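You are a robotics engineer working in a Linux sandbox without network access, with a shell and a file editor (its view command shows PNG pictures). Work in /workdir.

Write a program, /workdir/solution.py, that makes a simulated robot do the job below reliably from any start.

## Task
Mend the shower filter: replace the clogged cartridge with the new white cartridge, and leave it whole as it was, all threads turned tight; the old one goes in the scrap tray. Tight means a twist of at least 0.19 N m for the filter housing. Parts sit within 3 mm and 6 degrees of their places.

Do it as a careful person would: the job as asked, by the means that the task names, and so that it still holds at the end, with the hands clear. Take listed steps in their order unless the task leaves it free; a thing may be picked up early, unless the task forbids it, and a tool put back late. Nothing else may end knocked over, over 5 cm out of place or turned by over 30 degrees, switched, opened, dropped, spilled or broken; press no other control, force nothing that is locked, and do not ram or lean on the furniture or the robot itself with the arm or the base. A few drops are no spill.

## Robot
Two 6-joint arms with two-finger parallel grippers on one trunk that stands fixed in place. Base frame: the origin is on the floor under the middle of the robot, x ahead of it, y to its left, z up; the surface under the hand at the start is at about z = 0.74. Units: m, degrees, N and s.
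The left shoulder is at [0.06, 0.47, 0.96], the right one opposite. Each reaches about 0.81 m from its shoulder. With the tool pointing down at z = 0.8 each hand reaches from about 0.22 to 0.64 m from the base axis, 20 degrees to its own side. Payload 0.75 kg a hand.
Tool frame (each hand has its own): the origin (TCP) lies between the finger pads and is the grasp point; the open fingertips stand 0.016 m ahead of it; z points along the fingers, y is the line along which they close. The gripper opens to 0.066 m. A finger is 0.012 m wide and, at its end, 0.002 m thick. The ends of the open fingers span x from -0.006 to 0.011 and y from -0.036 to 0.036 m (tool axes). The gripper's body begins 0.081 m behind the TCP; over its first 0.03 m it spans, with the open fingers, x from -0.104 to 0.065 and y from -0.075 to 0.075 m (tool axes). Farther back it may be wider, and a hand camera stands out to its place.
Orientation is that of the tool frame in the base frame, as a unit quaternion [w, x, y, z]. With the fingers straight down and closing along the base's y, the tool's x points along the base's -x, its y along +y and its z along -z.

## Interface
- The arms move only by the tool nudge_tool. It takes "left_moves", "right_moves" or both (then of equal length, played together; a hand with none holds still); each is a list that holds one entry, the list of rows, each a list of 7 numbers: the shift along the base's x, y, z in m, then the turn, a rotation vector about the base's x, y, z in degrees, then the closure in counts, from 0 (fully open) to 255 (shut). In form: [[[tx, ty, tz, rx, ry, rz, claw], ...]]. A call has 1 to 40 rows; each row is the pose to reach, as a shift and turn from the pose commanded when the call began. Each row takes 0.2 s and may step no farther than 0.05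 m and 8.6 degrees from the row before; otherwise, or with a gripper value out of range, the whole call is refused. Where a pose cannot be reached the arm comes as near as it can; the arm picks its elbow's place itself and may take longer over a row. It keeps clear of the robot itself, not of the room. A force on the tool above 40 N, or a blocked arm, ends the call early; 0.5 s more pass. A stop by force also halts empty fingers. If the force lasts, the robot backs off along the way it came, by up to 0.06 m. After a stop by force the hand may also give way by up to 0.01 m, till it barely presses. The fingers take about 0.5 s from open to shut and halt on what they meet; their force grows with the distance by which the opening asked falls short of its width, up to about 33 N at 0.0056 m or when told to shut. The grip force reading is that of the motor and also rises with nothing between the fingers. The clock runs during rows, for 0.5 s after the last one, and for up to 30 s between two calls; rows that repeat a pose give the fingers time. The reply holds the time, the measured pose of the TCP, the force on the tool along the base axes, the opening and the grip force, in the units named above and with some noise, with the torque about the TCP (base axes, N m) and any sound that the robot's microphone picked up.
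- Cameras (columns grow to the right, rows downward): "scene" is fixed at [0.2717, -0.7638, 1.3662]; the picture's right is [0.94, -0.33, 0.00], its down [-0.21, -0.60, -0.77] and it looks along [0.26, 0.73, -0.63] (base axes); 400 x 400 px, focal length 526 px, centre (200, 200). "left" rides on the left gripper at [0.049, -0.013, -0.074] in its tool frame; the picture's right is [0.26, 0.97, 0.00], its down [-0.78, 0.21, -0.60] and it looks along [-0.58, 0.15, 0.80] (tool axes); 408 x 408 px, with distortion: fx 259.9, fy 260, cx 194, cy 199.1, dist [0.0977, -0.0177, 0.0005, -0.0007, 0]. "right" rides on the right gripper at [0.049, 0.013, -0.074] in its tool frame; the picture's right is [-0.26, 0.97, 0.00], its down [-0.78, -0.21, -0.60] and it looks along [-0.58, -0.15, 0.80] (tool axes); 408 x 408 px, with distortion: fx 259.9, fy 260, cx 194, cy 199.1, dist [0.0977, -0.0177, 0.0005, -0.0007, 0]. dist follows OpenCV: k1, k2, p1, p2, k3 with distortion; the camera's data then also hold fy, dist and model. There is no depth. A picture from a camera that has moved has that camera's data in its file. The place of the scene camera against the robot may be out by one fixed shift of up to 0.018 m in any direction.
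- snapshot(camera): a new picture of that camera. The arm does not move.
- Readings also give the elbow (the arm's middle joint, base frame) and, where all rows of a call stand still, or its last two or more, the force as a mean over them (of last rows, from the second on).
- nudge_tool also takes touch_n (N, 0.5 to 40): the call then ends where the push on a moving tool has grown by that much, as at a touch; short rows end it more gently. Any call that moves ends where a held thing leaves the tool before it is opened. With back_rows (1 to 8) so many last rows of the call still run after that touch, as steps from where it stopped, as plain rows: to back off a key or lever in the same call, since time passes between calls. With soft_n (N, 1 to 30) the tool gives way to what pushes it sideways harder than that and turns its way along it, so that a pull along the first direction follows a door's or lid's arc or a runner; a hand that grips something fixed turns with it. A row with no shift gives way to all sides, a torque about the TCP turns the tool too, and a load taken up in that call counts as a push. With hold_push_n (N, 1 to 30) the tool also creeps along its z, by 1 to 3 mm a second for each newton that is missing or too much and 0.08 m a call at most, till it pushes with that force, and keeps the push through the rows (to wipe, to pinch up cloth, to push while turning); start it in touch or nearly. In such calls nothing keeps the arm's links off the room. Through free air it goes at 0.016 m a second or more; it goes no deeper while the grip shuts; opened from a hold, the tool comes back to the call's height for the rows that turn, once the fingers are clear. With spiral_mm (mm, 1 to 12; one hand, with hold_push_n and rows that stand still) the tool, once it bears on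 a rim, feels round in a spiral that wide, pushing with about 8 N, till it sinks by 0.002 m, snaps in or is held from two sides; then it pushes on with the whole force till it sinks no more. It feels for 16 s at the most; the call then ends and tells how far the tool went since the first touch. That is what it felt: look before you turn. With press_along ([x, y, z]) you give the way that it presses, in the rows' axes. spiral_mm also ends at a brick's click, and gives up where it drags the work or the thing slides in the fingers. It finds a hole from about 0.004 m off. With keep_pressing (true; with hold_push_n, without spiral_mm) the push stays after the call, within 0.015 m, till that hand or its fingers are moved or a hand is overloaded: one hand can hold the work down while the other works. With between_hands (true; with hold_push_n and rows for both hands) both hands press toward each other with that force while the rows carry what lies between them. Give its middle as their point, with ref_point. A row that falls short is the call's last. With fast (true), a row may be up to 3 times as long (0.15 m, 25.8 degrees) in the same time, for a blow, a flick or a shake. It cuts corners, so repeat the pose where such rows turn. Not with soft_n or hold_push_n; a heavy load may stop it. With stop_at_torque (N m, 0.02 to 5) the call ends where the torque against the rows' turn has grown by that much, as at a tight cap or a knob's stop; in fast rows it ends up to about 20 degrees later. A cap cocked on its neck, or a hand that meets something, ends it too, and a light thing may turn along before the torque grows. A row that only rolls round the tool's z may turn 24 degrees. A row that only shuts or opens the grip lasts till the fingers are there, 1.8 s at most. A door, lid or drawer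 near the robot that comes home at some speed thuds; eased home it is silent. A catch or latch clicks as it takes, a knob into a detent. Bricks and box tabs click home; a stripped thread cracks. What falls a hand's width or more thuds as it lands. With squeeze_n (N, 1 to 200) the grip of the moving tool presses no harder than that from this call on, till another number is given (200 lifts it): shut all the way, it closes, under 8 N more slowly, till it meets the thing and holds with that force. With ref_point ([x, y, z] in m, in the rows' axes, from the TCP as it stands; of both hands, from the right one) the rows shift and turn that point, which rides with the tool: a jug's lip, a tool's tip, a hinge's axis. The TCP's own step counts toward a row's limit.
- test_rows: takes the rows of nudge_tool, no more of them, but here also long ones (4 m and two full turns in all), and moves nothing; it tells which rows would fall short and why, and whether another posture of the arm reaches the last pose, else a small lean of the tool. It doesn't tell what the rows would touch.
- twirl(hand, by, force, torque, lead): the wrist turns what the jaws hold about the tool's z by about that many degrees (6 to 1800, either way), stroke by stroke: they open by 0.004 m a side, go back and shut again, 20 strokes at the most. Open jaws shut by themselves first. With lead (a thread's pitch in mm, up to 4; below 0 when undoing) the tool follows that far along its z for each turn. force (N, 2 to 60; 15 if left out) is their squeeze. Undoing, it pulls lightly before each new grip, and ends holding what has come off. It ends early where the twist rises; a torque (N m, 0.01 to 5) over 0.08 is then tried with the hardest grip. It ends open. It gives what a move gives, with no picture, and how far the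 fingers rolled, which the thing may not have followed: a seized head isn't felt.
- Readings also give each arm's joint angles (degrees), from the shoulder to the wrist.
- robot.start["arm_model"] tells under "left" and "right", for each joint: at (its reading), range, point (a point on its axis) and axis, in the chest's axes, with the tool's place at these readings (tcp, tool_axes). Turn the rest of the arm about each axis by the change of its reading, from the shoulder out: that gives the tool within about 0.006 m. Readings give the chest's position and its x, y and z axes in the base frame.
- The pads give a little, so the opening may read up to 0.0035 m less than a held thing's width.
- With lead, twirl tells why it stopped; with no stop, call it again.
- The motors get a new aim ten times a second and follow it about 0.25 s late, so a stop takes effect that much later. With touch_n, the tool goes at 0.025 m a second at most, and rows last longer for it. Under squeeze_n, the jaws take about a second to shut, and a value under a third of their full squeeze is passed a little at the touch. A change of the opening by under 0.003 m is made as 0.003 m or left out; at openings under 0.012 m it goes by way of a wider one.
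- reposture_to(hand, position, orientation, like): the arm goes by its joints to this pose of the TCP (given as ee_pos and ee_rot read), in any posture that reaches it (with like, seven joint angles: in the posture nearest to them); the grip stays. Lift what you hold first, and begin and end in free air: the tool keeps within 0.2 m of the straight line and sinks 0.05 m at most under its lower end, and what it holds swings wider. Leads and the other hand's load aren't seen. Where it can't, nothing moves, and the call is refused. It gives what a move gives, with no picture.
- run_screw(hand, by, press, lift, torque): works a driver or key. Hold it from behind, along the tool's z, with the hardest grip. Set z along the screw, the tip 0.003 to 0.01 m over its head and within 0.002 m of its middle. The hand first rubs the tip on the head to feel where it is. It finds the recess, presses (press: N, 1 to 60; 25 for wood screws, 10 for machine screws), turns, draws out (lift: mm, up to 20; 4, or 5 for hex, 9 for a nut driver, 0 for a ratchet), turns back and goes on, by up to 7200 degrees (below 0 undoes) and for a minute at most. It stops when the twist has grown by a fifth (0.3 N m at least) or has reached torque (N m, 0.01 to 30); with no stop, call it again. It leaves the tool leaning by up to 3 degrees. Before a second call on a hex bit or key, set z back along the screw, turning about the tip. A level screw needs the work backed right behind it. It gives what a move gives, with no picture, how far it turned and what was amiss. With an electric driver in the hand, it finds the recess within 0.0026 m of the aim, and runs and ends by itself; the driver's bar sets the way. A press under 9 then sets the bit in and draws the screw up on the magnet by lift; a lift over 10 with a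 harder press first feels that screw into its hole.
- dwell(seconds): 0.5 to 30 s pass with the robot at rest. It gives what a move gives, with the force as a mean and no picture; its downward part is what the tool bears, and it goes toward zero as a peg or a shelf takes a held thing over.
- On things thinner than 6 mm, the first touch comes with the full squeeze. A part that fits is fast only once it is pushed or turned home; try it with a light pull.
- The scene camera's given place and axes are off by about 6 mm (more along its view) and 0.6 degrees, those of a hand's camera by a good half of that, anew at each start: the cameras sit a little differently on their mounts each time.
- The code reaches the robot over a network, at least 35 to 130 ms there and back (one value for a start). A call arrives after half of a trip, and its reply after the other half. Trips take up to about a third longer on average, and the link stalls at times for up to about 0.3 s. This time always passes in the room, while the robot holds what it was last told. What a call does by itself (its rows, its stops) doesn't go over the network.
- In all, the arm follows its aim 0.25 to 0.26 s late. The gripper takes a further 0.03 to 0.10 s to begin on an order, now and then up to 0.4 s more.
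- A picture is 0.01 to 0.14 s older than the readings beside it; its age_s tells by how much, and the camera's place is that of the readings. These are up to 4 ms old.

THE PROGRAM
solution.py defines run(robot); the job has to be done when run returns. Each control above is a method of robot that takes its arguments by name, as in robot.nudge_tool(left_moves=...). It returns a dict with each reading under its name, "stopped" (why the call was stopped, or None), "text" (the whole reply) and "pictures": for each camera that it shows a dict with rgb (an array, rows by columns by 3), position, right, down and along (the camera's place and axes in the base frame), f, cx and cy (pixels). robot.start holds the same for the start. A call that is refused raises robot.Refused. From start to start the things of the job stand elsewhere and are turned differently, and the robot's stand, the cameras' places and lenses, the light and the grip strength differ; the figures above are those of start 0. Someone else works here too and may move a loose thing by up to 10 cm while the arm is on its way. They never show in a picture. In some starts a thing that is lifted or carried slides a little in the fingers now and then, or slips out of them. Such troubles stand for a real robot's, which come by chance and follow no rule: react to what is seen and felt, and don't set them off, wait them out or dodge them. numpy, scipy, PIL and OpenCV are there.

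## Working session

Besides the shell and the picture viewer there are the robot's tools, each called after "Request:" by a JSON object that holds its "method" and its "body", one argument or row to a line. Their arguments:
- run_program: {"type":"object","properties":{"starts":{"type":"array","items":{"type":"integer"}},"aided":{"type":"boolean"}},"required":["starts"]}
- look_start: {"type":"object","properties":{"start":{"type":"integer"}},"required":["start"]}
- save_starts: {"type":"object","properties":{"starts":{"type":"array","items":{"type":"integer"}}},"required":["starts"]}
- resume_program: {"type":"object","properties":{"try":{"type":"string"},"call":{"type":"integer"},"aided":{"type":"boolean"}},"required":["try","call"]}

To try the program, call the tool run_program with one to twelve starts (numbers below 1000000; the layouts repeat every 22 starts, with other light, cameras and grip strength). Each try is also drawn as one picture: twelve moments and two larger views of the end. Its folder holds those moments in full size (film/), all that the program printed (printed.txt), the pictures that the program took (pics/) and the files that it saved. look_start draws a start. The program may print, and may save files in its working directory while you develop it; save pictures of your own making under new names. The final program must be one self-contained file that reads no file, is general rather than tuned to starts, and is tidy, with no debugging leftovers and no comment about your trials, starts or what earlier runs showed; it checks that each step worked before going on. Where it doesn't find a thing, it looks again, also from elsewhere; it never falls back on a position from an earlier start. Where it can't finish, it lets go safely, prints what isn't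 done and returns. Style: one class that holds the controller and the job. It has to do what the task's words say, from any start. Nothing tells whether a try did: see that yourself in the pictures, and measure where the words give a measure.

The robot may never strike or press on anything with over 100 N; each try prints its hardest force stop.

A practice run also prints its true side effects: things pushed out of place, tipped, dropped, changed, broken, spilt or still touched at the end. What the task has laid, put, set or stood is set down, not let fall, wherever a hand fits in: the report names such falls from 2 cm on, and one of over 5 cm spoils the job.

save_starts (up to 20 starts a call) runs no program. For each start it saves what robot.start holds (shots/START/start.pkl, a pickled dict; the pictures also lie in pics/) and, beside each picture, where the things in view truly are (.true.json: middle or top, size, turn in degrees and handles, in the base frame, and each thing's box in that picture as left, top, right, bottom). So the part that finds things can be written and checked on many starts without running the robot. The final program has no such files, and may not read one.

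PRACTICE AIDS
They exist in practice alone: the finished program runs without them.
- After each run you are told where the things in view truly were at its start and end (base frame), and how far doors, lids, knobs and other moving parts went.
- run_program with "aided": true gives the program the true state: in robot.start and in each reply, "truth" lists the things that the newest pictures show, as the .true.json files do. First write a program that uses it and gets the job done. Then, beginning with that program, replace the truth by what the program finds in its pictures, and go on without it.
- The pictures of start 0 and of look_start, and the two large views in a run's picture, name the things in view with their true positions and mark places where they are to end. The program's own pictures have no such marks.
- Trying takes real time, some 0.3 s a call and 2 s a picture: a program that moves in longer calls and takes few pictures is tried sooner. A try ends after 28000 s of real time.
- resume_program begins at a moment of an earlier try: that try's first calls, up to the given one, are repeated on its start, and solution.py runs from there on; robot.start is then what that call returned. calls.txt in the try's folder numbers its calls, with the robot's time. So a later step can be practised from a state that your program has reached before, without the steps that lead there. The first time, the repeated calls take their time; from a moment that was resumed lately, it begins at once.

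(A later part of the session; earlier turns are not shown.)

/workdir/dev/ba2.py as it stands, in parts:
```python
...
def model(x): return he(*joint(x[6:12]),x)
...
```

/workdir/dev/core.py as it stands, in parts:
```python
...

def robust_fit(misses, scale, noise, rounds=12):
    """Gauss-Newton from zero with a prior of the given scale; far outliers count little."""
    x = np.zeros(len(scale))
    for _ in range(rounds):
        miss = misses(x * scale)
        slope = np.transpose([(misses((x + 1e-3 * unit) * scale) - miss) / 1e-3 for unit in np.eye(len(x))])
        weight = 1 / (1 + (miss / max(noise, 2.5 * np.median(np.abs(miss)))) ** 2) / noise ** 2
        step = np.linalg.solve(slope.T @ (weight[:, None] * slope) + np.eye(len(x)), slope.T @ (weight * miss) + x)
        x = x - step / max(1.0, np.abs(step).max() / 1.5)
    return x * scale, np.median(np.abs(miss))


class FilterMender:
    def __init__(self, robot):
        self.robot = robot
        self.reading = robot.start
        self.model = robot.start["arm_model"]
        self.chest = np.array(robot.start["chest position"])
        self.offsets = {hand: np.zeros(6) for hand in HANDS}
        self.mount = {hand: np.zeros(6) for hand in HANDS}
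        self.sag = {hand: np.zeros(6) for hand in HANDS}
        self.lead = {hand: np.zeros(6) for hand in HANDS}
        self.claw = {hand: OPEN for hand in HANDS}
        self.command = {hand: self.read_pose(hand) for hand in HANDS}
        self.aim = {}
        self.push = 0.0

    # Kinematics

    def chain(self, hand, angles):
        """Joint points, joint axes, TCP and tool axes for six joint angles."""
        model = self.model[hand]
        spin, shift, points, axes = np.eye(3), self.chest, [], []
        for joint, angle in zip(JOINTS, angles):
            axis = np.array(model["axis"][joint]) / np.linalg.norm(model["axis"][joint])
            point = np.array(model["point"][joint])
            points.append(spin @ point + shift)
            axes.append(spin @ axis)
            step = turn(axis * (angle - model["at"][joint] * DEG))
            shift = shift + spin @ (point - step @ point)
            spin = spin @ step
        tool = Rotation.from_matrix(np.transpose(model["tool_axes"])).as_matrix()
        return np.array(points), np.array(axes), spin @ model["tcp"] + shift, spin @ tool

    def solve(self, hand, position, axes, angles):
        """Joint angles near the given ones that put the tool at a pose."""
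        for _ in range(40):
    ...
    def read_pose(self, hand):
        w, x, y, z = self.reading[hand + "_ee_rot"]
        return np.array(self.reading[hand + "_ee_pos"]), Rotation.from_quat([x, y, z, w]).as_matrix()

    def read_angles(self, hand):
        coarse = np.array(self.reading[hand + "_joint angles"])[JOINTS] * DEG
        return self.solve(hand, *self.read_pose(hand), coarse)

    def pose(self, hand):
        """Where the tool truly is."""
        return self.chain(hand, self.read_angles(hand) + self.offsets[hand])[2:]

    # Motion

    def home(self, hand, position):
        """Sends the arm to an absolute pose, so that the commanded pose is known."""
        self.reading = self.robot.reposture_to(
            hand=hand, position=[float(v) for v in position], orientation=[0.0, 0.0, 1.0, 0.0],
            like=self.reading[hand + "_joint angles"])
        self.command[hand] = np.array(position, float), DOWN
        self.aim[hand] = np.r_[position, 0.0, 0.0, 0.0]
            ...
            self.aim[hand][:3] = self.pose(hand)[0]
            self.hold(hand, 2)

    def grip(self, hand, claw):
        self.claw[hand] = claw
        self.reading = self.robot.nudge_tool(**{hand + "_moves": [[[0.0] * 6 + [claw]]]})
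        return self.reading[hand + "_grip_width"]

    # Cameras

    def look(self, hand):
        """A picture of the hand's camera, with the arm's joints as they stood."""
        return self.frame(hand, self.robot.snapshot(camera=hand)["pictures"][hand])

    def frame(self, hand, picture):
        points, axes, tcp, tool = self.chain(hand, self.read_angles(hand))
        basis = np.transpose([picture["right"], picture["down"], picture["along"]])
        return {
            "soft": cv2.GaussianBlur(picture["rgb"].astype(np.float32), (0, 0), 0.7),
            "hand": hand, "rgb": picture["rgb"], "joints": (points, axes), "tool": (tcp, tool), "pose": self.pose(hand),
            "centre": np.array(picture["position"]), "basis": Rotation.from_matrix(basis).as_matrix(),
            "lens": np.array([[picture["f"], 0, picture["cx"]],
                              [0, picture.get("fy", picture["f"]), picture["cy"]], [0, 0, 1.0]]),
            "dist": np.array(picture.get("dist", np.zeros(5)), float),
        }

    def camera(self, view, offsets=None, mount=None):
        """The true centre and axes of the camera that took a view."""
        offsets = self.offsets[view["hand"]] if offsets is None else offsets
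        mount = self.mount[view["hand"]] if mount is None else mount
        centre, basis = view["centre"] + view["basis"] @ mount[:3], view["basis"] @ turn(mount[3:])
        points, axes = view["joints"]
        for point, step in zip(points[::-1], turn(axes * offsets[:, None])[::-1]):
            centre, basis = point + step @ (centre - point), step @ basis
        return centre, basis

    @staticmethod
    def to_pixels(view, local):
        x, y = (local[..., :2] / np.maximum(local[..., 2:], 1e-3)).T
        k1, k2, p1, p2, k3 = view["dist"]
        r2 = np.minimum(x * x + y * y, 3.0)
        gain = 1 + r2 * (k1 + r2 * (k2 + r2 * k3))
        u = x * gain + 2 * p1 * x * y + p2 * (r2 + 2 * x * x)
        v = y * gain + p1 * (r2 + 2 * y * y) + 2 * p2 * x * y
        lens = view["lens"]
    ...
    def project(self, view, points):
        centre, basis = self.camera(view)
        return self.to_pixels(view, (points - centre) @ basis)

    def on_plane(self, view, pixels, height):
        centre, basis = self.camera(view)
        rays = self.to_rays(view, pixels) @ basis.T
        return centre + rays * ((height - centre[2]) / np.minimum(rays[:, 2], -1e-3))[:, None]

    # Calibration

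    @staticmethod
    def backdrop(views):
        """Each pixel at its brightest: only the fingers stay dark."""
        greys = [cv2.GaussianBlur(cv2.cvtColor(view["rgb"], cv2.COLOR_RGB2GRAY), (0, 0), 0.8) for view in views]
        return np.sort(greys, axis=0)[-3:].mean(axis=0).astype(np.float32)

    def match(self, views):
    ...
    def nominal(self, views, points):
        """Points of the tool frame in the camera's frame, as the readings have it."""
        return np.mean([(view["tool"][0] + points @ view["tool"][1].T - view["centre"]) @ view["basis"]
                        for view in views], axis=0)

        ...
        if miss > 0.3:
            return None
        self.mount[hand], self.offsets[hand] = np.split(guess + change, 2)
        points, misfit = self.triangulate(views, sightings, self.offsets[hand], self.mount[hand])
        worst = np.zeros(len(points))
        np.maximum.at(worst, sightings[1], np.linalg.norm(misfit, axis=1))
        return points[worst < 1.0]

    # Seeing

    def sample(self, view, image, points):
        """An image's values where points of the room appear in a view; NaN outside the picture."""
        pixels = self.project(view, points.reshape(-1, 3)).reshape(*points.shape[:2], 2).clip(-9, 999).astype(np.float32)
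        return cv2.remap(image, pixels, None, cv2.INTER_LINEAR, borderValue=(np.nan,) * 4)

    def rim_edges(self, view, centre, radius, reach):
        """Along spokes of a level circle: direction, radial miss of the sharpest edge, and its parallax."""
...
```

```bash
cd /workdir/dev && cp core.py core_v1.py && python3 - <<'E'
s=open('core.py').read()
cal=s[s.index('    # Calibration'):s.index('    # Seeing')]
kin=s[s.index('    # Kinematics'):s.index('    # Motion')]
head='''"""Mends a shower filter: swaps its clogged cartridge for the new one and closes it tight.

Each arm first calibrates its joints and camera on the printed leaflet. The right hand then takes
the filter apart and puts it together again; it keeps the loose head from turning by pressing it
onto the table. The left hand carries the clogged cartridge on to the scrap tray.
"""
from collections import namedtuple

import cv2
import numpy as np
from scipy.ndimage import binary_opening, distance_transform_edt, gaussian_filter1d, label
from scipy.spatial.transform import Rotation

DEG = np.pi / 180
UP = np.array([0.0, 0.0, 1.0])
DOWN = np.diag([-1.0, 1.0, -1.0])

# The arms: friction play and stiffness of the six joints, and the wrist's reach.
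HANDS = ("left", "right")
JOINTS = [0, 1, 3, 4, 5, 6]
PLAY = np.array([0.15, 0.75, 0.45, 0.17, 0.17, 0.2]) * DEG
STIFFNESS = np.array([43.0, 265.0, 227.0, 78.0, 37.0, 10.4])
REACH, HAND_LENGTH, ROLL = 0.586, 0.2, 140.0
OPEN, SHUT = 0, 255
REST = {"left": [0.33, 0.33, 1.03], "right": [0.36, -0.42, 1.03]}

# The hand, in the tool frame: fingertip corners, one finger's outline, and boxes that hold it all.
FINGER_CORNERS = np.array([[0.00775, 0.033, 0.0145], [0.00775, -0.033, 0.0145]])
FINGER = np.array([[x, y, 0.016] for x in (-0.005, 0.009) for y in (0.033, 0.036)]
                  + [[x, y, -0.045] for x in (-0.024, 0.026) for y in (0.032, 0.072)])
HAND_BOXES = np.array([[[-0.012, -0.045, -0.02], [0.016, 0.045, 0.016]],
                       [[-0.03, -0.07, -0.081], [0.03, 0.07, -0.02]],
                       [[0.025, -0.045, -0.1], [0.07, 0.045, -0.06]],
                       [[-0.104, -0.075, -0.25], [0.065, 0.075, -0.081]]])

# Expected errors of the camera's seat (shift, turn) and of the six joints' readings.
ERROR_SCALE = np.r_[0.003, 0.003, 0.006, np.array([0.35, 0.35, 0.35, 2.0, 0.4, 0.4, 3.0, 3.0, 3.0]) * DEG]

# Poses from which the table is looked over: x, y, z, yaw and two leans.
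SWEEP = {
    "left": [(0.40, 0.30, 1.03, -30, 0, 12), (0.44, 0.20, 0.97, -70, -8, -14), (0.31, 0.16, 0.96, -35, 10, -22),
             (0.34, 0.14, 1.05, -10, 0, 20), (0.42, 0.08, 1.02, -40, 0, -18), (0.36, 0.02, 0.96, -45, -10, 0),
             (0.32, -0.02, 1.02, 0, 8, -8), (0.32, -0.04, 0.98, -25, -8, -22)],
    "right": [(0.36, -0.50, 1.05, 0, 0, 18), (0.36, -0.44, 1.04, 40, 0, 0), (0.43, -0.34, 0.96, 60, 10, -8),
              (0.31, -0.30, 0.96, 10, -10, -20), (0.35, -0.28, 1.05, 10, 0, 22), (0.42, -0.22, 1.03, 20, 0, -18),
              (0.34, -0.16, 0.96, 35, 10, 2), (0.40, -0.10, 1.02, -20, -8, -4), (0.32, -0.08, 1.04, 10, 0, 18),
              (0.30, -0.02, 0.98, -10, 8, -20)],
}

# The parts: radii of the top's rim and hole, height, width, and how far below the top they are held.
Shape = namedtuple("Shape", "rim hole height width depth")
CARTRIDGE = Shape(0.0238, 0.0065, 0.025, 0.047, 0.002)
SHAPES = {"white": CARTRIDGE, "black": CARTRIDGE, "green": CARTRIDGE, "clogged": CARTRIDGE,
          "housing": Shape(0.0234, 0.0, 0.103, 0.058, 0.028), "rod": Shape(0.0054, 0.0037, 0.123, 0.011, 0.0)}
TABLE, TRAY_FLOOR = 0.74, 0.004
SEAT_HEIGHT, CLOSED_HEIGHT, THREAD_TRAVEL = 0.042, 0.133, 0.005
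PORT_HEIGHT, PORT_SPAN = 0.015, 0.091
TIGHT, TIGHT_ENOUGH = 0.42, 0.30


def turn(rotvec):
    return Rotation.from_rotvec(rotvec).as_matrix()


def rotvec(matrix):
    return Rotation.from_matrix(matrix).as_rotvec()


def attitude(yaw, lean=(0.0, 0.0)):
    """Tool axes: fingers down, leaned about the base's x and y, then turned by yaw."""
    return turn(UP * yaw * DEG) @ turn([lean[0] * DEG, lean[1] * DEG, 0.0]) @ DOWN


def apart(first, second):
    """Distance as seen from above."""
    return np.linalg.norm(np.asarray(first)[..., :2] - np.asarray(second)[..., :2], axis=-1)


def at_height(place, height):
    return np.r_[place[:2], height]


def wrap(angle, period=360.0):
    return (angle + period / 2) % period - period / 2


def likeness(name, colours):
    """How well colours, taken against the table's, suit a thing: 0 to 1."""
    grey = np.maximum(colours.mean(axis=-1), 0.05)
    red, green, blue = np.moveaxis(colours, -1, 0) / grey
    neutral = np.clip(1.5 - np.ptp(colours, axis=-1) / grey / 0.2, 0, 1)
    return np.nan_to_num(np.clip({
        "housing": (blue - red) / 0.3,
        "green": (green - np.maximum(red, blue)) / 0.15,
        "clogged": np.minimum(np.minimum(red - green, green - blue) / 0.1, (0.65 - red + green) / 0.15),
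        "black": neutral * np.minimum((0.9 - grey) / 0.25, 1),
        "white": neutral * np.minimum((grey - 0.75) / 0.3, 1),
        "table": neutral * np.minimum((grey - 0.6) / 0.2, 1),
        "tray": (red - green - 0.4) / 0.3,
        "brass": np.minimum((green - blue - 0.3) / 0.2, (red - green) / 0.1),
        "rod": grey / grey,
    }[name], 0, 1))


def largest(mask):
    """The largest connected patch of a mask."""
    labels, count = label(mask)
    return labels == 1 + np.bincount(labels.ravel(), minlength=count + 2)[1:].argmax()


def filled_hull(shape, cells):
    """A mask of the convex hull of some (row, column) cells."""
    mask = np.zeros(shape, np.uint8)
    if len(cells):
        cv2.fillConvexPoly(mask, cv2.convexHull(np.int32(cells)[:, ::-1].copy()), 1)
    return mask > 0


'''+s[s.index('def robust_fit'):s.index('class FilterMender')]+'''class FilterMender:
    """The controller and the job.

    A setback that can be made good raises InterruptedError; one that ends the job, RuntimeError.
    """

    def __init__(self, robot):
        self.robot = robot
        self.reading = robot.start
        self.model = robot.start["arm_model"]
        self.chest = np.array(robot.start["chest position"])
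        self.shoulder = {hand: self.chest + self.model[hand]["point"][1] for hand in HANDS}
        self.offsets = {hand: np.zeros(6) for hand in HANDS}
        self.mount = {hand: np.zeros(6) for hand in HANDS}
        self.sag = {hand: np.zeros(6) for hand in HANDS}
        self.lead = {hand: np.zeros(6) for hand in HANDS}
        self.claw = {hand: OPEN for hand in HANDS}
        self.command, self.aim, self.table_colour = {}, {}, {}
        self.push = 0.0
        self.table = TABLE
        self.tops = {}
        self.mounted = ["housing"]
        self.held = None
        self.leaflet = np.zeros((0, 3))
        self.tray = self.room = self.origin = self.heading = None

'''
motion='''    def bearing(self, hand, place):
        """The direction from the shoulder to a place, in degrees."""
        x, y = place[:2] - self.shoulder[hand][:2]
        return np.arctan2(y, x) / DEG

    # Motion

    def home(self, hand):
        """Sends the arm to its rest by an absolute pose, so that the commanded pose is known."""
        self.reading = self.robot.reposture_to(hand=hand, position=REST[hand], orientation=[0.0, 0.0, 1.0, 0.0],
                                               like=self.reading[hand + "_joint angles"])
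        self.command[hand] = np.array(REST[hand]), DOWN
        self.sag[hand] = self.read_angles(hand) - self.solve(hand, *self.command[hand], self.read_angles(hand))
        self.reaim(hand)

    def reaim(self, hand):
        """Makes the tool's present pose the aim."""
        position, axes = self.pose(hand)
        bearing = self.bearing(hand, position)
        yaw = bearing + wrap(np.arctan2(-axes[0, 1], axes[1, 1]) / DEG - bearing)
        self.aim[hand] = np.r_[position, yaw, rotvec(turn(-UP * yaw * DEG) @ axes @ DOWN)[:2] / DEG]

    def nudge(self, hand, rows):
        self.reading = self.robot.nudge_tool(**{hand + "_moves": [rows]})
        if self.reading["stopped"]:
            self.command[hand], self.push = self.read_pose(hand), 0.0
            self.reaim(hand)
            raise InterruptedError(self.reading["stopped"])

    def send(self, hand, postures):
        """Plays commanded joint postures as rows."""
        poses = []
        last_position, last_axes = self.command[hand]
        for angles in postures:
            position, axes = self.chain(hand, angles)[2:]
            shift, spin = position - last_position, rotvec(axes @ last_axes.T)
            count = int(max(np.linalg.norm(shift) / 0.045, np.linalg.norm(spin) / (8.2 * DEG))) + 1
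            poses += [(last_position + shift * k / count, turn(spin * k / count) @ last_axes)
                      for k in range(1, count + 1)]
            last_position, last_axes = position, axes
        while poses:
            origin, frame = self.command[hand]
            rows = []
            for position, axes in poses[:40]:
                spin = rotvec(axes @ frame.T) / DEG
                if np.linalg.norm(spin) > 170:
                    break
                rows.append([*map(float, position - origin), *map(float, spin), self.claw[hand]])
            self.nudge(hand, rows)
            self.command[hand], poses = poses[len(rows) - 1], poses[len(rows):]

    def posture(self, hand, aim, near):
        """Joint readings at which the tool truly is at aim (x, y, z, yaw, two leans)."""
        offsets = self.offsets[hand]
        return self.solve(hand, aim[:3], attitude(aim[3], aim[4:]), near + offsets) - offsets

    def bias(self, hand, angles):
        """What a command must add to the joints to make up for their sag and to bear down with the push."""
        points, axes, tcp, _ = self.chain(hand, angles + self.offsets[hand])
        return -self.push * np.cross(axes, tcp - points)[:, 2] / STIFFNESS - self.sag[hand]

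    def learn_sag(self, hand, commanded):
        error = self.read_angles(hand) - commanded
        self.sag[hand] = np.clip(self.sag[hand], error - PLAY, error + PLAY)

    def move(self, hand, position=None, yaw=None, lean=None, speed=0.15, free=True):
        """Moves the tool on a straight line, leading each joint by its friction while it is in free air."""
        start = self.aim[hand]
        goal = np.r_[start[:3] if position is None else position, start[3] if yaw is None else yaw,
                     start[4:] if lean is None else lean]
        span = goal - start
        count = int(max(np.linalg.norm(span[:3]) / speed, np.linalg.norm(span[3:]) / 38.0) / 0.2) + 1
        shares = np.r_[0.4, np.arange(1, count)] / count if count > 2 else np.arange(1, count) / count
        angles = self.posture(hand, start, self.read_angles(hand))
        postures = []
        for share in [*shares, 1 - 0.35 / count, 1.0]:
            following = self.posture(hand, start + share * span, angles)
            step, angles = following - angles, following
            moving = np.abs(step) > 0.01 * DEG
            self.lead[hand] = np.where(moving, np.sign(step) * PLAY, self.lead[hand]) * free
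            postures.append(angles + self.lead[hand] + self.bias(hand, angles))
        self.aim[hand] = goal
        sag = self.sag[hand]
        self.send(hand, postures)
        if free:
            self.learn_sag(hand, postures[-1])
        return sag

    def settle(self, hand, sideways=0.0007, upright=0.002):
        """Creeps the joints onto the aim and slackens them there."""
        aim = self.aim[hand]
        goal = self.posture(hand, aim, self.read_angles(hand))
        for attempt in range(12):
            position, axes = self.pose(hand)
            askew = np.linalg.norm(rotvec(axes @ attitude(aim[3], aim[4:]).T)[:2]) / DEG
            if max(apart(position, aim) / sideways, abs(position[2] - aim[2]) / upright, askew / 0.4) < 1 + attempt / 12:
                break
            slack = goal - self.sag[hand]
            led = slack + PLAY * np.clip((goal - self.read_angles(hand)) / (0.1 * DEG), -1, 1)
            self.send(hand, [led, led, slack])
            self.lead[hand] = np.zeros(6)
            self.learn_sag(hand, led)

    def hold(self, hand, rows=1):
        """Rests at the aim with slack joints and the present push."""
        angles = self.posture(hand, self.aim[hand], self.read_angles(hand))
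        self.lead[hand] = np.zeros(6)
        self.send(hand, [angles + self.bias(hand, angles)] * rows)

    def relax(self, hand):
        """Takes all strain out of the arm where it is."""
        self.push = 0.0
        for _ in range(2):
            self.aim[hand][:3] = self.pose(hand)[0]
            self.hold(hand, 2)

    def press(self, hand, force):
        """Bears down on what the hand holds until the arm reads about that force."""
        self.aim[hand][:3] = self.pose(hand)[0]
        self.push = max(self.push, 0.75 * force)
        for _ in range(4):
            self.hold(hand, 3)
            short = force - self.reading[hand + "_contact_force"][2]
            if short < 2 or self.push > force + 12:
                break
            self.push += min(short, 7.0)

    def twisting(self, hand):
        """The torque with which the hand turns clockwise, from the motors and from the roll joint's lag."""
        angles = self.read_angles(hand)
        lag = self.solve(hand, *self.command[hand], angles)[5] - angles[5]
        axis = self.chain(hand, angles)[1][5]
        return (self.reading[hand + "_ft_torque"][2] - STIFFNESS[5] * lag * axis[2]) / 2

    def lower(self, hand, height):
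        """Goes down in short steps to a height or until something is in the way; returns the height reached."""
        while self.aim[hand][2] > height + 1e-6:
            sag = self.move(hand, at_height(self.aim[hand], max(height, self.aim[hand][2] - 0.014)), speed=0.03)
            short = self.pose(hand)[0][2] - self.aim[hand][2]
            if short > 0.002:
                self.sag[hand] = sag
            if short > 0.007:
                break
        return self.pose(hand)[0][2]

    def grip(self, hand, claw):
        self.claw[hand] = claw
        self.nudge(hand, [[0.0] * 6 + [claw]])

'''
cams='''    # Cameras

    def look(self, hand):
        """A picture of the hand's camera, with the arm's joints as they stood."""
        self.hold(hand)
        return self.frame(hand, self.robot.snapshot(camera=hand)["pictures"][hand])

    def frame(self, hand, picture):
        points, axes, tcp, tool = self.chain(hand, self.read_angles(hand))
        basis = np.transpose([picture["right"], picture["down"], picture["along"]])
        return {
            "hand": hand, "rgb": picture["rgb"], "joints": (points, axes), "tool": (tcp, tool),
            "soft": cv2.GaussianBlur(picture["rgb"].astype(np.float32), (0, 0), 0.7),
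            "centre": np.array(picture["position"]), "basis": Rotation.from_matrix(basis).as_matrix(),
            "lens": np.array([[picture["f"], 0, picture["cx"]],
                              [0, picture.get("fy", picture["f"]), picture["cy"]], [0, 0, 1.0]]),
            "dist": np.array(picture.get("dist", np.zeros(5)), float),
        }

    def sweep(self, hand, shift=0.0):
        """Pictures of the whole table."""
        self.move(hand, at_height(self.aim[hand], max(self.aim[hand][2], 0.92)))
        views = []
        for x, y, z, yaw, *lean in SWEEP[hand]:
            self.move(hand, [x + shift, y, z], yaw, lean)
            views.append(self.look(hand))
        return views

'''+s[s.index('    def camera('):s.index('    def on_plane')]+'''    def sample(self, view, image, points):
        """An image's values where points of the room appear in a view; NaN outside the picture."""
        pixels = self.project(view, points.reshape(-1, 3)).reshape(*points.shape[:2], 2).clip(-9, 999)
        return cv2.remap(image, pixels.astype(np.float32), None, cv2.INTER_LINEAR, borderValue=(np.nan,) * 4)

'''
open('p_head.py','w').write(head+kin.rstrip()+'\n\n'+motion+cams+cal)
E
cat > p_see.py <<'E'
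    # Finding things

    def unhidden(self, view):
        """A view's colours against the table's, with NaN where the open fingers are."""
        colours = view["soft"] / self.table_colour[view["hand"]]
        mount = self.mount[view["hand"]]
        for side in (1, -1):
            outline = self.to_pixels(view, (self.nominal([view], FINGER * [1, side, 1]) - mount[:3]) @ turn(mount[3:]))
            cv2.fillConvexPoly(colours, cv2.convexHull(np.int32(outline).copy()), (np.nan,) * 3)
        return colours

    def plan(self, views, centre, half, step):
        """The room from above at one height: a grid of points, and the colours that the views agree on."""
        across = np.arange(-half, half, step)
        grid = centre + np.stack(np.meshgrid(across, across, 0.0, indexing="ij"), axis=3)[:, :, 0]
        layers = np.sort([self.sample(view, self.unhidden(view), grid) for view in views], axis=0)
        count = np.isfinite(layers).sum(axis=0, keepdims=True)
        middles = np.maximum(np.concatenate([count - 1, count]) // 2, 0)
        return grid, np.take_along_axis(layers, middles, axis=0).mean(axis=0)

    def rim_edges(self, view, centre, radius, reach):
        """Per spoke of a level circle: how its edge shifts with x, y, z and radius, its miss, and a pixel's size."""
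        angles = np.arange(0, 360, 5) * DEG
        spokes = np.c_[np.cos(angles), np.sin(angles), 0 * angles]
        steps = np.linspace(-reach, reach, 41)
        colours = self.sample(view, view["soft"], centre + spokes[:, None] * (radius + steps)[:, None])
        slope = np.linalg.norm(np.gradient(colours, steps, axis=1), axis=2)
        slope = gaussian_filter1d(np.nan_to_num(slope), 2.0, axis=1)
        best = slope.argmax(axis=1).clip(1, 39)
        before, peak, after = (slope[np.arange(len(best)), best + k] for k in (-1, 0, 1))
        miss = steps[best] + reach / 40 * (before - after) / np.minimum(before + after - 2 * peak, -1e-6)
        sight = centre + spokes * radius - self.camera(view)[0]
        pixel = np.linalg.norm(sight, axis=1) / view["lens"][0, 0]
        good = np.isfinite(colours).all(axis=(1, 2)) & (peak >= np.maximum(before, after)) & (peak * pixel > 5)
        parallax = -(spokes * sight).sum(axis=1) / sight[:, 2]
        return np.c_[spokes[:, :2], parallax, np.ones(len(best)), miss, pixel][good]

    def fit_rim(self, views, centre, radius, reach, give):
        """Refines a level circle on its edges; give is the leeway of its height and radius.

        Returns the centre, the radius and the share of the rim that fits.
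        """
        scale, change = np.r_[0.02, 0.02, give], np.zeros(4)
        for width in np.array([1.0, 0.7, 0.5, 0.5]) * reach:
            edges = np.concatenate([self.rim_edges(view, centre + change[:3], radius + change[3], width)
                                    for view in views])
            slope, miss, pixel = edges[:, :4], edges[:, 4] + edges[:, :4] @ change, edges[:, 5]
            for tolerance in (4.0, 2.0, 1.0, 0.7, 0.5, 0.5):
                weight = 0.25 / pixel ** 2 / (1 + ((miss - slope @ change) / (tolerance * pixel)) ** 2) ** 2
                change = np.linalg.solve(slope.T @ (weight[:, None] * slope) + np.diag(scale ** -2.0),
                                         slope.T @ (weight * miss))
        share = (np.abs(miss - slope @ change) < pixel).sum() / (72 * len(views))
        return centre + change[:3], radius + change[3], share

    def ring_scores(self, name, colours, step):
        """For each cell of a plan, how much it looks like the middle of a part's top."""
        shape = SHAPES[name]
        along, across = (np.nan_to_num(slope) for slope in np.gradient(colours, axis=(0, 1)))
        tensor = np.array([(a * b).sum(axis=2) for a, b in ((along, along), (along, across), (across, across))])
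        tensor /= tensor[0] + tensor[2] + 0.04 ** 2
        u, v = np.mgrid[-15:16, -15:16] * step
        distance = np.maximum(np.hypot(u, v), 1e-6)

        def mean(image, weights, factor=1.0):
            return cv2.filter2D(image, -1, weights * factor / weights.sum(), borderType=cv2.BORDER_CONSTANT)

        def ring(radius):
            band = np.exp(-((distance - radius) / (0.8 * step)) ** 2)
            return sum(mean(part, band, k / distance ** 2) for part, k in zip(tensor, (u * u, 2 * u * v, v * v)))

        face = (distance > shape.hole + step) & (distance < shape.rim - step)
        inside = ring(shape.hole) if shape.hole else 1 - ring(0.6 * shape.rim)
        return ring(shape.rim) * (1 + inside) / 2 * mean(likeness(name, colours), face)

    def spot(self, name, views, near, half):
        """The middle of an upright part's top, if the views show it near a place and at that height."""
        shape = SHAPES[name]
        grid, colours = self.plan(views, near, half + 1.3 * shape.rim, shape.rim / 12)
        scores = self.ring_scores(name, colours, shape.rim / 12)
        self.score = scores.max(), 0
        if scores.max() < 0.3:
            return None
        rough = grid[np.unravel_index(scores.argmax(), scores.shape)]
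        top, _, share = self.fit_rim(views, rough, shape.rim, min(0.004, shape.rim / 4), (0.003, 0.0002))
        self.score = scores.max(), share
        return top if share > 0.25 else None

    def spot_head(self, views, near, half):
        """The middle of the filter head and the heading of its brass ports, or None."""
        for view in views:
            grid, colours = self.plan([view], at_height(near, self.table + PORT_HEIGHT), half + 0.06, 0.001)
            labels, count = label(binary_opening(likeness("brass", colours) > 0.5, np.ones((3, 3))))
            areas = np.bincount(labels.ravel())
            ports = [grid[labels == k].mean(axis=0) for k in range(1, count + 1) if 110 < areas[k] < 500]
            for index, first in enumerate(ports):
                for second in ports[:index]:
                    if abs(apart(first, second) - PORT_SPAN) < 0.005:
                        x, y, _ = second - first
                        return (first + second) / 2, np.arctan2(y, x) / DEG
        return None

    def spot_tray(self, views):
        """The middle of the red tray's floor, or None."""
        grid, colours = self.plan(views, np.array([0.5, 0.15, self.table + 0.015]), 0.35, 0.003)
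        red = largest(binary_opening(likeness("tray", colours) > 0.5))
        tray = filled_hull(red.shape, np.argwhere(red))
        if not 0.016 < tray.sum() * 0.003 ** 2 < 0.032:
            return None
        return at_height(grid[tray].mean(axis=0), self.table + TRAY_FLOOR)

    def note_leaflet(self, points):
        """Spreads points over the leaning sheet on which the tracked print lies."""
        points = points[(points[:, 2] > TABLE + 0.02) & (apart(points, self.chest) < 1.1)]
        on_sheet = np.abs(points[:, 0] - np.median(points[:, 0])) < 0.15
        for tolerance in (0.05, 0.03, 0.02, 0.02):
            middle = points[on_sheet].mean(axis=0)
            normal = np.linalg.svd(points[on_sheet] - middle, full_matrices=False)[2][2]
            on_sheet = np.abs((points - middle) @ normal) < tolerance
        level = np.cross(normal, UP) / np.linalg.norm(np.cross(normal, UP))
        rising = np.cross(level, normal) / np.cross(level, normal)[2]
        along = (points[on_sheet] - middle) @ level
        self.leaflet = np.array([middle + level * a + rising * (z - middle[2])
                                 for a in np.linspace(along.min() - 0.03, along.max() + 0.03, 20)
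                                 for z in np.linspace(TABLE, TABLE + 0.27, 12)])

    def map_table(self, views):
        """Notes places on the table and how far each is from its edges, the tray and the leaflet."""
        step = 0.005
        grid, colours = self.plan(views, np.array([0.5, -0.15, self.table]), 0.45, step)
        bare = largest(binary_opening(likeness("table", colours) > 0.5, np.ones((5, 5))))
        known = np.any([apart(grid, top) < 0.17 for top in self.tops.values()], axis=0)
        free = filled_hull(bare.shape, np.argwhere(bare)) & (bare | known) & (likeness("tray", colours) < 0.5)
        behind = np.r_[self.leaflet, self.leaflet + [0.3, 0, 0]]
        free &= ~filled_hull(bare.shape, (behind - grid[0, 0])[:, :2] / step)
        room = distance_transform_edt(np.pad(free, 1))[1:-1:2, 1:-1:2] * step
        self.room = grid[::2, ::2][room > 0.045], room[room > 0.045]

    # Planning

    def obstacles(self, besides=None):
        """Balls (x, y, z, radius) that cover the things on the table, but for those at one place."""
        balls = [[*point, 0.015] for point in self.leaflet]
        for name, top in self.tops.items():
            if (besides is None or apart(top, besides) > 0.03) and name != (self.held or [None])[0]:
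                radius = SHAPES[name].width / 2 + 0.003
                heights = np.arange(top[2] - radius / 2, top[2] - SHAPES[name].height, -0.012)
                balls += [[*top[:2], z, radius] for z in heights]
                if name == "rod":
                    balls.append([*top[:2], self.table, 0.055])
        return np.array(balls)

    def stance(self, hand, name, top, pitch, liking=None):
        """The yaw at which the hand reaches a part with the most room round it, or None."""
        tcp = top - UP * SHAPES[name].depth
        cruise = at_height(top, self.table + (0.215 if name == "housing" else 0.175 if hand == "right" else 0.14))
        bearing = self.bearing(hand, top)
        balls = self.obstacles(top)
        balls = balls[apart(balls, top) < 0.3]
        best, best_score = None, -np.inf
        for yaw in bearing + np.arange(-ROLL - 10, ROLL + 11, 10):
            axes = attitude(yaw, (0, -pitch))
            wrists = np.array([tcp, cruise]) - HAND_LENGTH * axes[:, 2] - self.shoulder[hand]
            if np.linalg.norm(wrists, axis=1).max() > REACH or (pitch and abs(yaw - bearing) > 60):
                continue
            local = ((balls[:, :3] - tcp) @ axes)[:, None]
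            gaps = np.linalg.norm(local - np.clip(local, HAND_BOXES[:, 0], HAND_BOXES[:, 1]), axis=2) - balls[:, 3:]
            room = gaps.min(initial=0.025)
            score = room - 5e-5 * abs(yaw - bearing if liking is None else wrap(yaw - liking, 180))
            if room > 0.004 and score > best_score:
                best, best_score = yaw, score
        return best

    def least_pitch(self, hand, name, *tops):
        """How far the fingers must lean outward to hold a part at all these places, or None."""
        for pitch in (0, 10, 18, 25, 32):
            if all(self.stance(hand, name, top, pitch) is not None for top in tops):
                return pitch
        return None

    def free_place(self, name, cost, suits, avoid=()):
        """The cheapest place on the table for a part's top that is clear of all else and suits."""
        places, room = self.room
        costs = cost(places) + 2 * np.maximum(0.07 - room, 0)
        others = [(other, top) for other, top in self.tops.items() if other != name and other not in self.mounted]
        for other, top in [*others, *avoid]:
            if name != "rod" or other != "housing":
                tall = max(SHAPES[name].height, SHAPES[other].height) > 0.05
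                gap = apart(places, top) - (0.105 if tall else 0.075)
                costs = np.where(gap > 0, costs + 3 * np.maximum(0.03 - gap, 0), np.inf)
        for index in np.argsort(costs)[:400]:
            top = places[index] + UP * SHAPES[name].height
            if np.isfinite(costs[index]) and suits(top):
                return top
        return None

    def handover(self):
        """A place that both hands reach."""
        def cost(places):
            return 3 * np.maximum(*(apart(places, self.shoulder[hand]) for hand in HANDS))

        def suits(top):
            return all(self.least_pitch(hand, "clogged", top) is not None for hand in HANDS)

        return self.free_place("clogged", cost, suits)

    def parking(self, name, hand="right", pitch=0):
        """A place near the filter at which a part is out of the way."""
        def cost(places):
            return apart(places, self.tops["rod"]) + 3 * np.maximum(apart(places, self.shoulder[hand]) - 0.52, 0)

        def suits(top):
            return self.stance(hand, name, top, pitch) is not None

        passing = self.handover() if "clogged" in self.mounted else None
        for avoid in ([] if passing is None else [("housing", passing)]), []:
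            top = self.free_place(name, cost, suits, avoid)
            if top is not None:
                return top
        raise RuntimeError(f"there is no room on the table for the {name} part")

    def workplace(self):
        """The nearest place for the filter at which the right hand can lift the housing off upright."""
        def cost(places):
            return apart(places, self.tops["rod"]) + 9 * np.maximum(apart(places, self.shoulder["right"]) - 0.52, 0)

        def suits(top):
            return self.stance("right", "housing", at_height(top, self.table + CLOSED_HEIGHT), 0) is not None

        return self.free_place("rod", cost, suits)

E
cat p_head.py p_see.py > core.py
cat > off.py <<'E'
from core import *
import pickle, json, sys, time
from vis import truth, draw, up, circle
class Fake:
    def __init__(s,st): s.start=st
def load(run,cls=FilterMender):
    log=pickle.load(open(f'/workdir/runs/{run}/log.pkl','rb')); m=cls(Fake(log[0][1])); V={'left':[],'right':[],'scene':[]}; th={}
    for k,(n,r) in enumerate(log):
        if 'right_ee_pos' in r: m.reading=r
        for t in r.get('truth',[]): th[t['name']]=t
        if n=='snapshot':
            for c,p in r['pictures'].items():
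                v=m.frame(c if c!='scene' else 'right',p); v['truth']=dict(th); v['call']=k; v['reading']=m.reading; V[c].append(v)
    return m,V
SH={'right':np.array([.06,-.47,0]),'left':np.array([.06,.47,0])}
def loadc(run):
    m,V=load(run); c=pickle.load(open('/workdir/dev/cal.pkl','rb'))[run]; m.mount,m.offsets=c[:2]; m.leaf=c[2] if len(c)>2 else None
    for h in HANDS:
        if not V[h]: continue
        px=np.concatenate([v['soft'][::4,::4].reshape(-1,3) for v in V[h]]); g=px.mean(1); m.table_colour[h]=np.median(px[(g>.6*np.percentile(g,90))],0)
    return m,V
def top(th,name):
    t=th[name]; return np.r_[t['centre'][:2],t['foot_top_z'][1]]
def polar(p,h='right'):
    d=p-SH[h]; return np.array([np.hypot(*d[:2])*1000,np.degrees(np.arctan2(d[1],d[0])),p[2]*1000])
def notes(run):
    N=pickle.load(open(f'/workdir/runs/{run}/notes.pkl','rb'))
    for v in N: v['soft']=cv2.GaussianBlur(v['rgb'].astype(np.float32),(0,0),.7)
    return N
E
cat > c11.py <<'E'
from off import *
m,V=loadc('012_start22'); m.table=.742
N=notes('013_start22')[:3]+notes('015_start22')+notes('016_start22')
def name(tag):
    k=tag.split('_')[0]; return ('housing','filter housing') if k in('disc','parked','held','housing') else ('rod','filter head') if k=='rod' else (k,k+' cartridge')
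for v in N:
    n,tn=name(v['tag']); o=''
    hd=m.spot_head([v],top(v['truth'],'filter head'),.05)
    if hd: o='head %s %.0f'%(((hd[0]-top(v['truth'],'filter head'))[:2]*1000+[2.5,0]).round(1),wrap(hd[1]-v['truth']['filter head']['yaw'],180))
    if tn in v['truth'] and not any(x in v['tag'] for x in ('held','gripped','over')):
        c0=top(v['truth'],tn)+[-.0025,0,.002]-UP*.002*(n=='rod'); c=m.spot(n,[v],c0+[.003,.002,.001],.006 if n=='rod' else .1); sc=np.round(m.score,2)
        oth=[]
        for k in ('white','black','green','clogged','housing'):
            m.spot(k,[v],c0,.01); oth.append(m.score[0])
        print(v['call'],v['tag'],None if c is None else ((c-c0)*1000).round(1),sc,np.round(oth,2),o)
    else: print('      ',v['call'],v['tag'],o)
E
python3 c11.py
```

```text
62 disc [-1.  -0.1  1.1] [0.88 0.68] [0.07 0.07 0.04 0.02 0.84] 
65 disc [ 0.1 -0.2  0.8] [0.81 0.6 ] [0.08 0.07 0.03 0.01 0.81] 
       77 held 
       257 lift0 
       259 lift 
       261 lift 
       263 lift 
       265 lift 
       267 carry 
275 parked [-0.5 -0.8  0.8] [0.87 0.97] [0.07 0.11 0.   0.   0.88] 
279 green_rod [-0.6 -0.8  0.8] [0.73 0.89] [0.08 0.06 0.72 0.02 0.23] 
282 green_rod [ 0.2 -0.7  0.3] [0.71 0.88] [0.07 0.06 0.74 0.02 0.19] 
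293 green_around [-0.5 -0.7 -0.4] [0.62 0.74] [0.08 0.05 0.59 0.04 0.17] head [ 1.1 -0.6] 0
       297 green_gripped head [ 0.3 -0.8] 0
       299 green_held head [ 1.1 -0.7] 0
       301 green_held 
314 green_table [ 0.1 -0.7  0.6] [0.8 0.9] [0.08 0.1  0.79 0.01 0.22] 
316 green_table [ 0.7 -0.8  1.3] [0.82 0.99] [0.05 0.12 0.84 0.01 0.26] 
320 black_rod [-0.8 -0.6  0.7] [0.65 0.74] [0.13 0.62 0.   0.04 0.  ] 
323 black_rod [-0.  -0.4  1. ] [0.57 0.74] [0.1  0.56 0.   0.06 0.01] 
338 black_around [-0.6 -0.4 -0.6] [0.4  0.61] [0.11 0.41 0.   0.08 0.  ] head [ 1.2 -0.9] 0
       342 black_gripped head [ 1.  -0.6] 0
       344 black_held head [ 1.1 -0.6] 0
       346 black_held 
355 black_table [ 0.3 -0.8  0.6] [0.7  0.76] [0.07 0.72 0.   0.04 0.  ] 
357 black_table [ 0.4 -1.3  2. ] [0.83 0.76] [0.03 0.85 0.   0.03 0.  ] 
361 clogged_rod [0.1 0.  1.5] [0.61 0.72] [0.13 0.06 0.   0.58 0.  ] head [ 0.6 -3. ] -0
364 clogged_rod [-0.3 -1.1  1.5] [0.51 0.54] [0.12 0.06 0.   0.52 0.01] head [0.6 1.3] 0
378 clogged_around [ 0.1 -0.1 -0. ] [0.46 0.75] [0.09 0.05 0.   0.45 0.01] 
       382 clogged_gripped 
       384 clogged_held head [ 1.1 -0.7] 0
       386 clogged_held head [ 2.5 -2.1] -2
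394 clogged_table [-0.4 -0.4  0.7] [0.82 0.94] [0.04 0.13 0.   0.79 0.  ] head [-2.5 -2.7] -4
396 clogged_table [-0.  -0.6  1.6] [0.77 0.97] [0.03 0.12 0.   0.8  0.  ] head [ 0.6 -2.7] 0
399 rod [-0.3  0.1  2.5] [0.45 0.78] [0.32 0.07 0.   0.04 0.02] 
402 rod [-0.1 -0.5  0.9] [0.75 0.74] [0.29 0.07 0.   0.05 0.02] head [ 1.2 -0.7] 0
405 rod [ 0.4 -0.4  0.6] [0.62 0.74] [0.3  0.07 0.   0.03 0.02] head [0.7 1.8] 0
409 white_table [-0.8 -0.5  1.6] [0.93 1.  ] [0.93 0.03 0.   0.02 0.09] 
412 white_table [-0.6 -0.1  1.5] [0.93 0.99] [0.9  0.03 0.   0.01 0.11] 
420 white_table [-0.3 -0.   0.6] [0.8  0.97] [0.77 0.05 0.   0.02 0.05] 
       438 white_held head [ 1.2 -0.9] 0
       442 white_over head [ 1.2 -0.8] 0
450 white_rod [ 0.3 -0.1  1.4] [0.48 0.69] [0.5  0.06 0.   0.06 0.02] head [ 1.  -0.8] 0
454 black_table [ 1.  -0.9  2.1] [0.83 0.76] [0.05 0.82 0.   0.03 0.  ] 
457 black_table [ 0.3 -1.1  2. ] [0.82 0.76] [0.07 0.85 0.   0.03 0.  ] 
462 black_table [ 0.4 -0.8  0.2] [0.71 0.75] [0.05 0.73 0.   0.06 0.  ] 
       476 black_held head [ 0.9 -0.7] -0
       484 black_over head [ 0.8 -0.9] -0
492 black_rod [ 0.1 -0.7  0.7] [0.58 0.75] [0.1  0.58 0.   0.08 0.  ] head [ 0.7 -1.3] 0
496 green_table [ 0.5 -0.8  1.3] [0.83 0.99] [0.06 0.09 0.85 0.   0.28] 
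499 green_table [-0.  -0.7  1.3] [0.81 0.85] [0.03 0.06 0.83 0.   0.32] 
505 green_table [-0.4 -0.8  0.2] [0.83 0.92] [0.02 0.11 0.81 0.01 0.27] 
       520 green_held head [ 1.2 -0.7] 0
       528 green_over head [ 1.2 -0.8] 0
536 green_rod [-0.3 -0.6  0.5] [0.71 0.88] [0.1  0.06 0.71 0.04 0.18] head [ 0.5 -1. ] 0
539 green_rod [-0.3 -0.2  1.1] [0.75 0.86] [0.09 0.05 0.71 0.02 0.24] 
542 green_rod [ 0.8 -0.5  0.9] [0.75 0.9 ] [0.1  0.04 0.74 0.02 0.2 ] 
545 parked [-0.9 -0.8  1.1] [0.86 0.74] [0.06 0.07 0.   0.02 0.86] 
548 parked [-0.3 -0.4  1. ] [0.77 0.74] [0.06 0.1  0.   0.   0.79] 
       566 housing_held 
       573 lower 
       575 lower 
       577 lower 
       579 lower 
592 disc [-0.   0.5  1.1] [0.83 0.79] [0.04 0.07 0.04 0.01 0.82] 
599 disc [0.2 0.5 0.9] [0.83 0.76] [0.04 0.07 0.04 0.01 0.82] 
625 disc [-0.6  0.2  0.4] [0.84 0.85] [0.04 0.06 0.04 0.01 0.83] 
632 disc [0.1 0.3 0.2] [0.83 0.78] [0.07 0.07 0.04 0.02 0.82] 
658 disc [-0.7  0.   0.8] [0.83 0.82] [0.04 0.07 0.04 0.01 0.82] 
667 disc [-0.2  0.2  0.9] [0.84 0.75] [0.06 0.08 0.04 0.02 0.83] 
```

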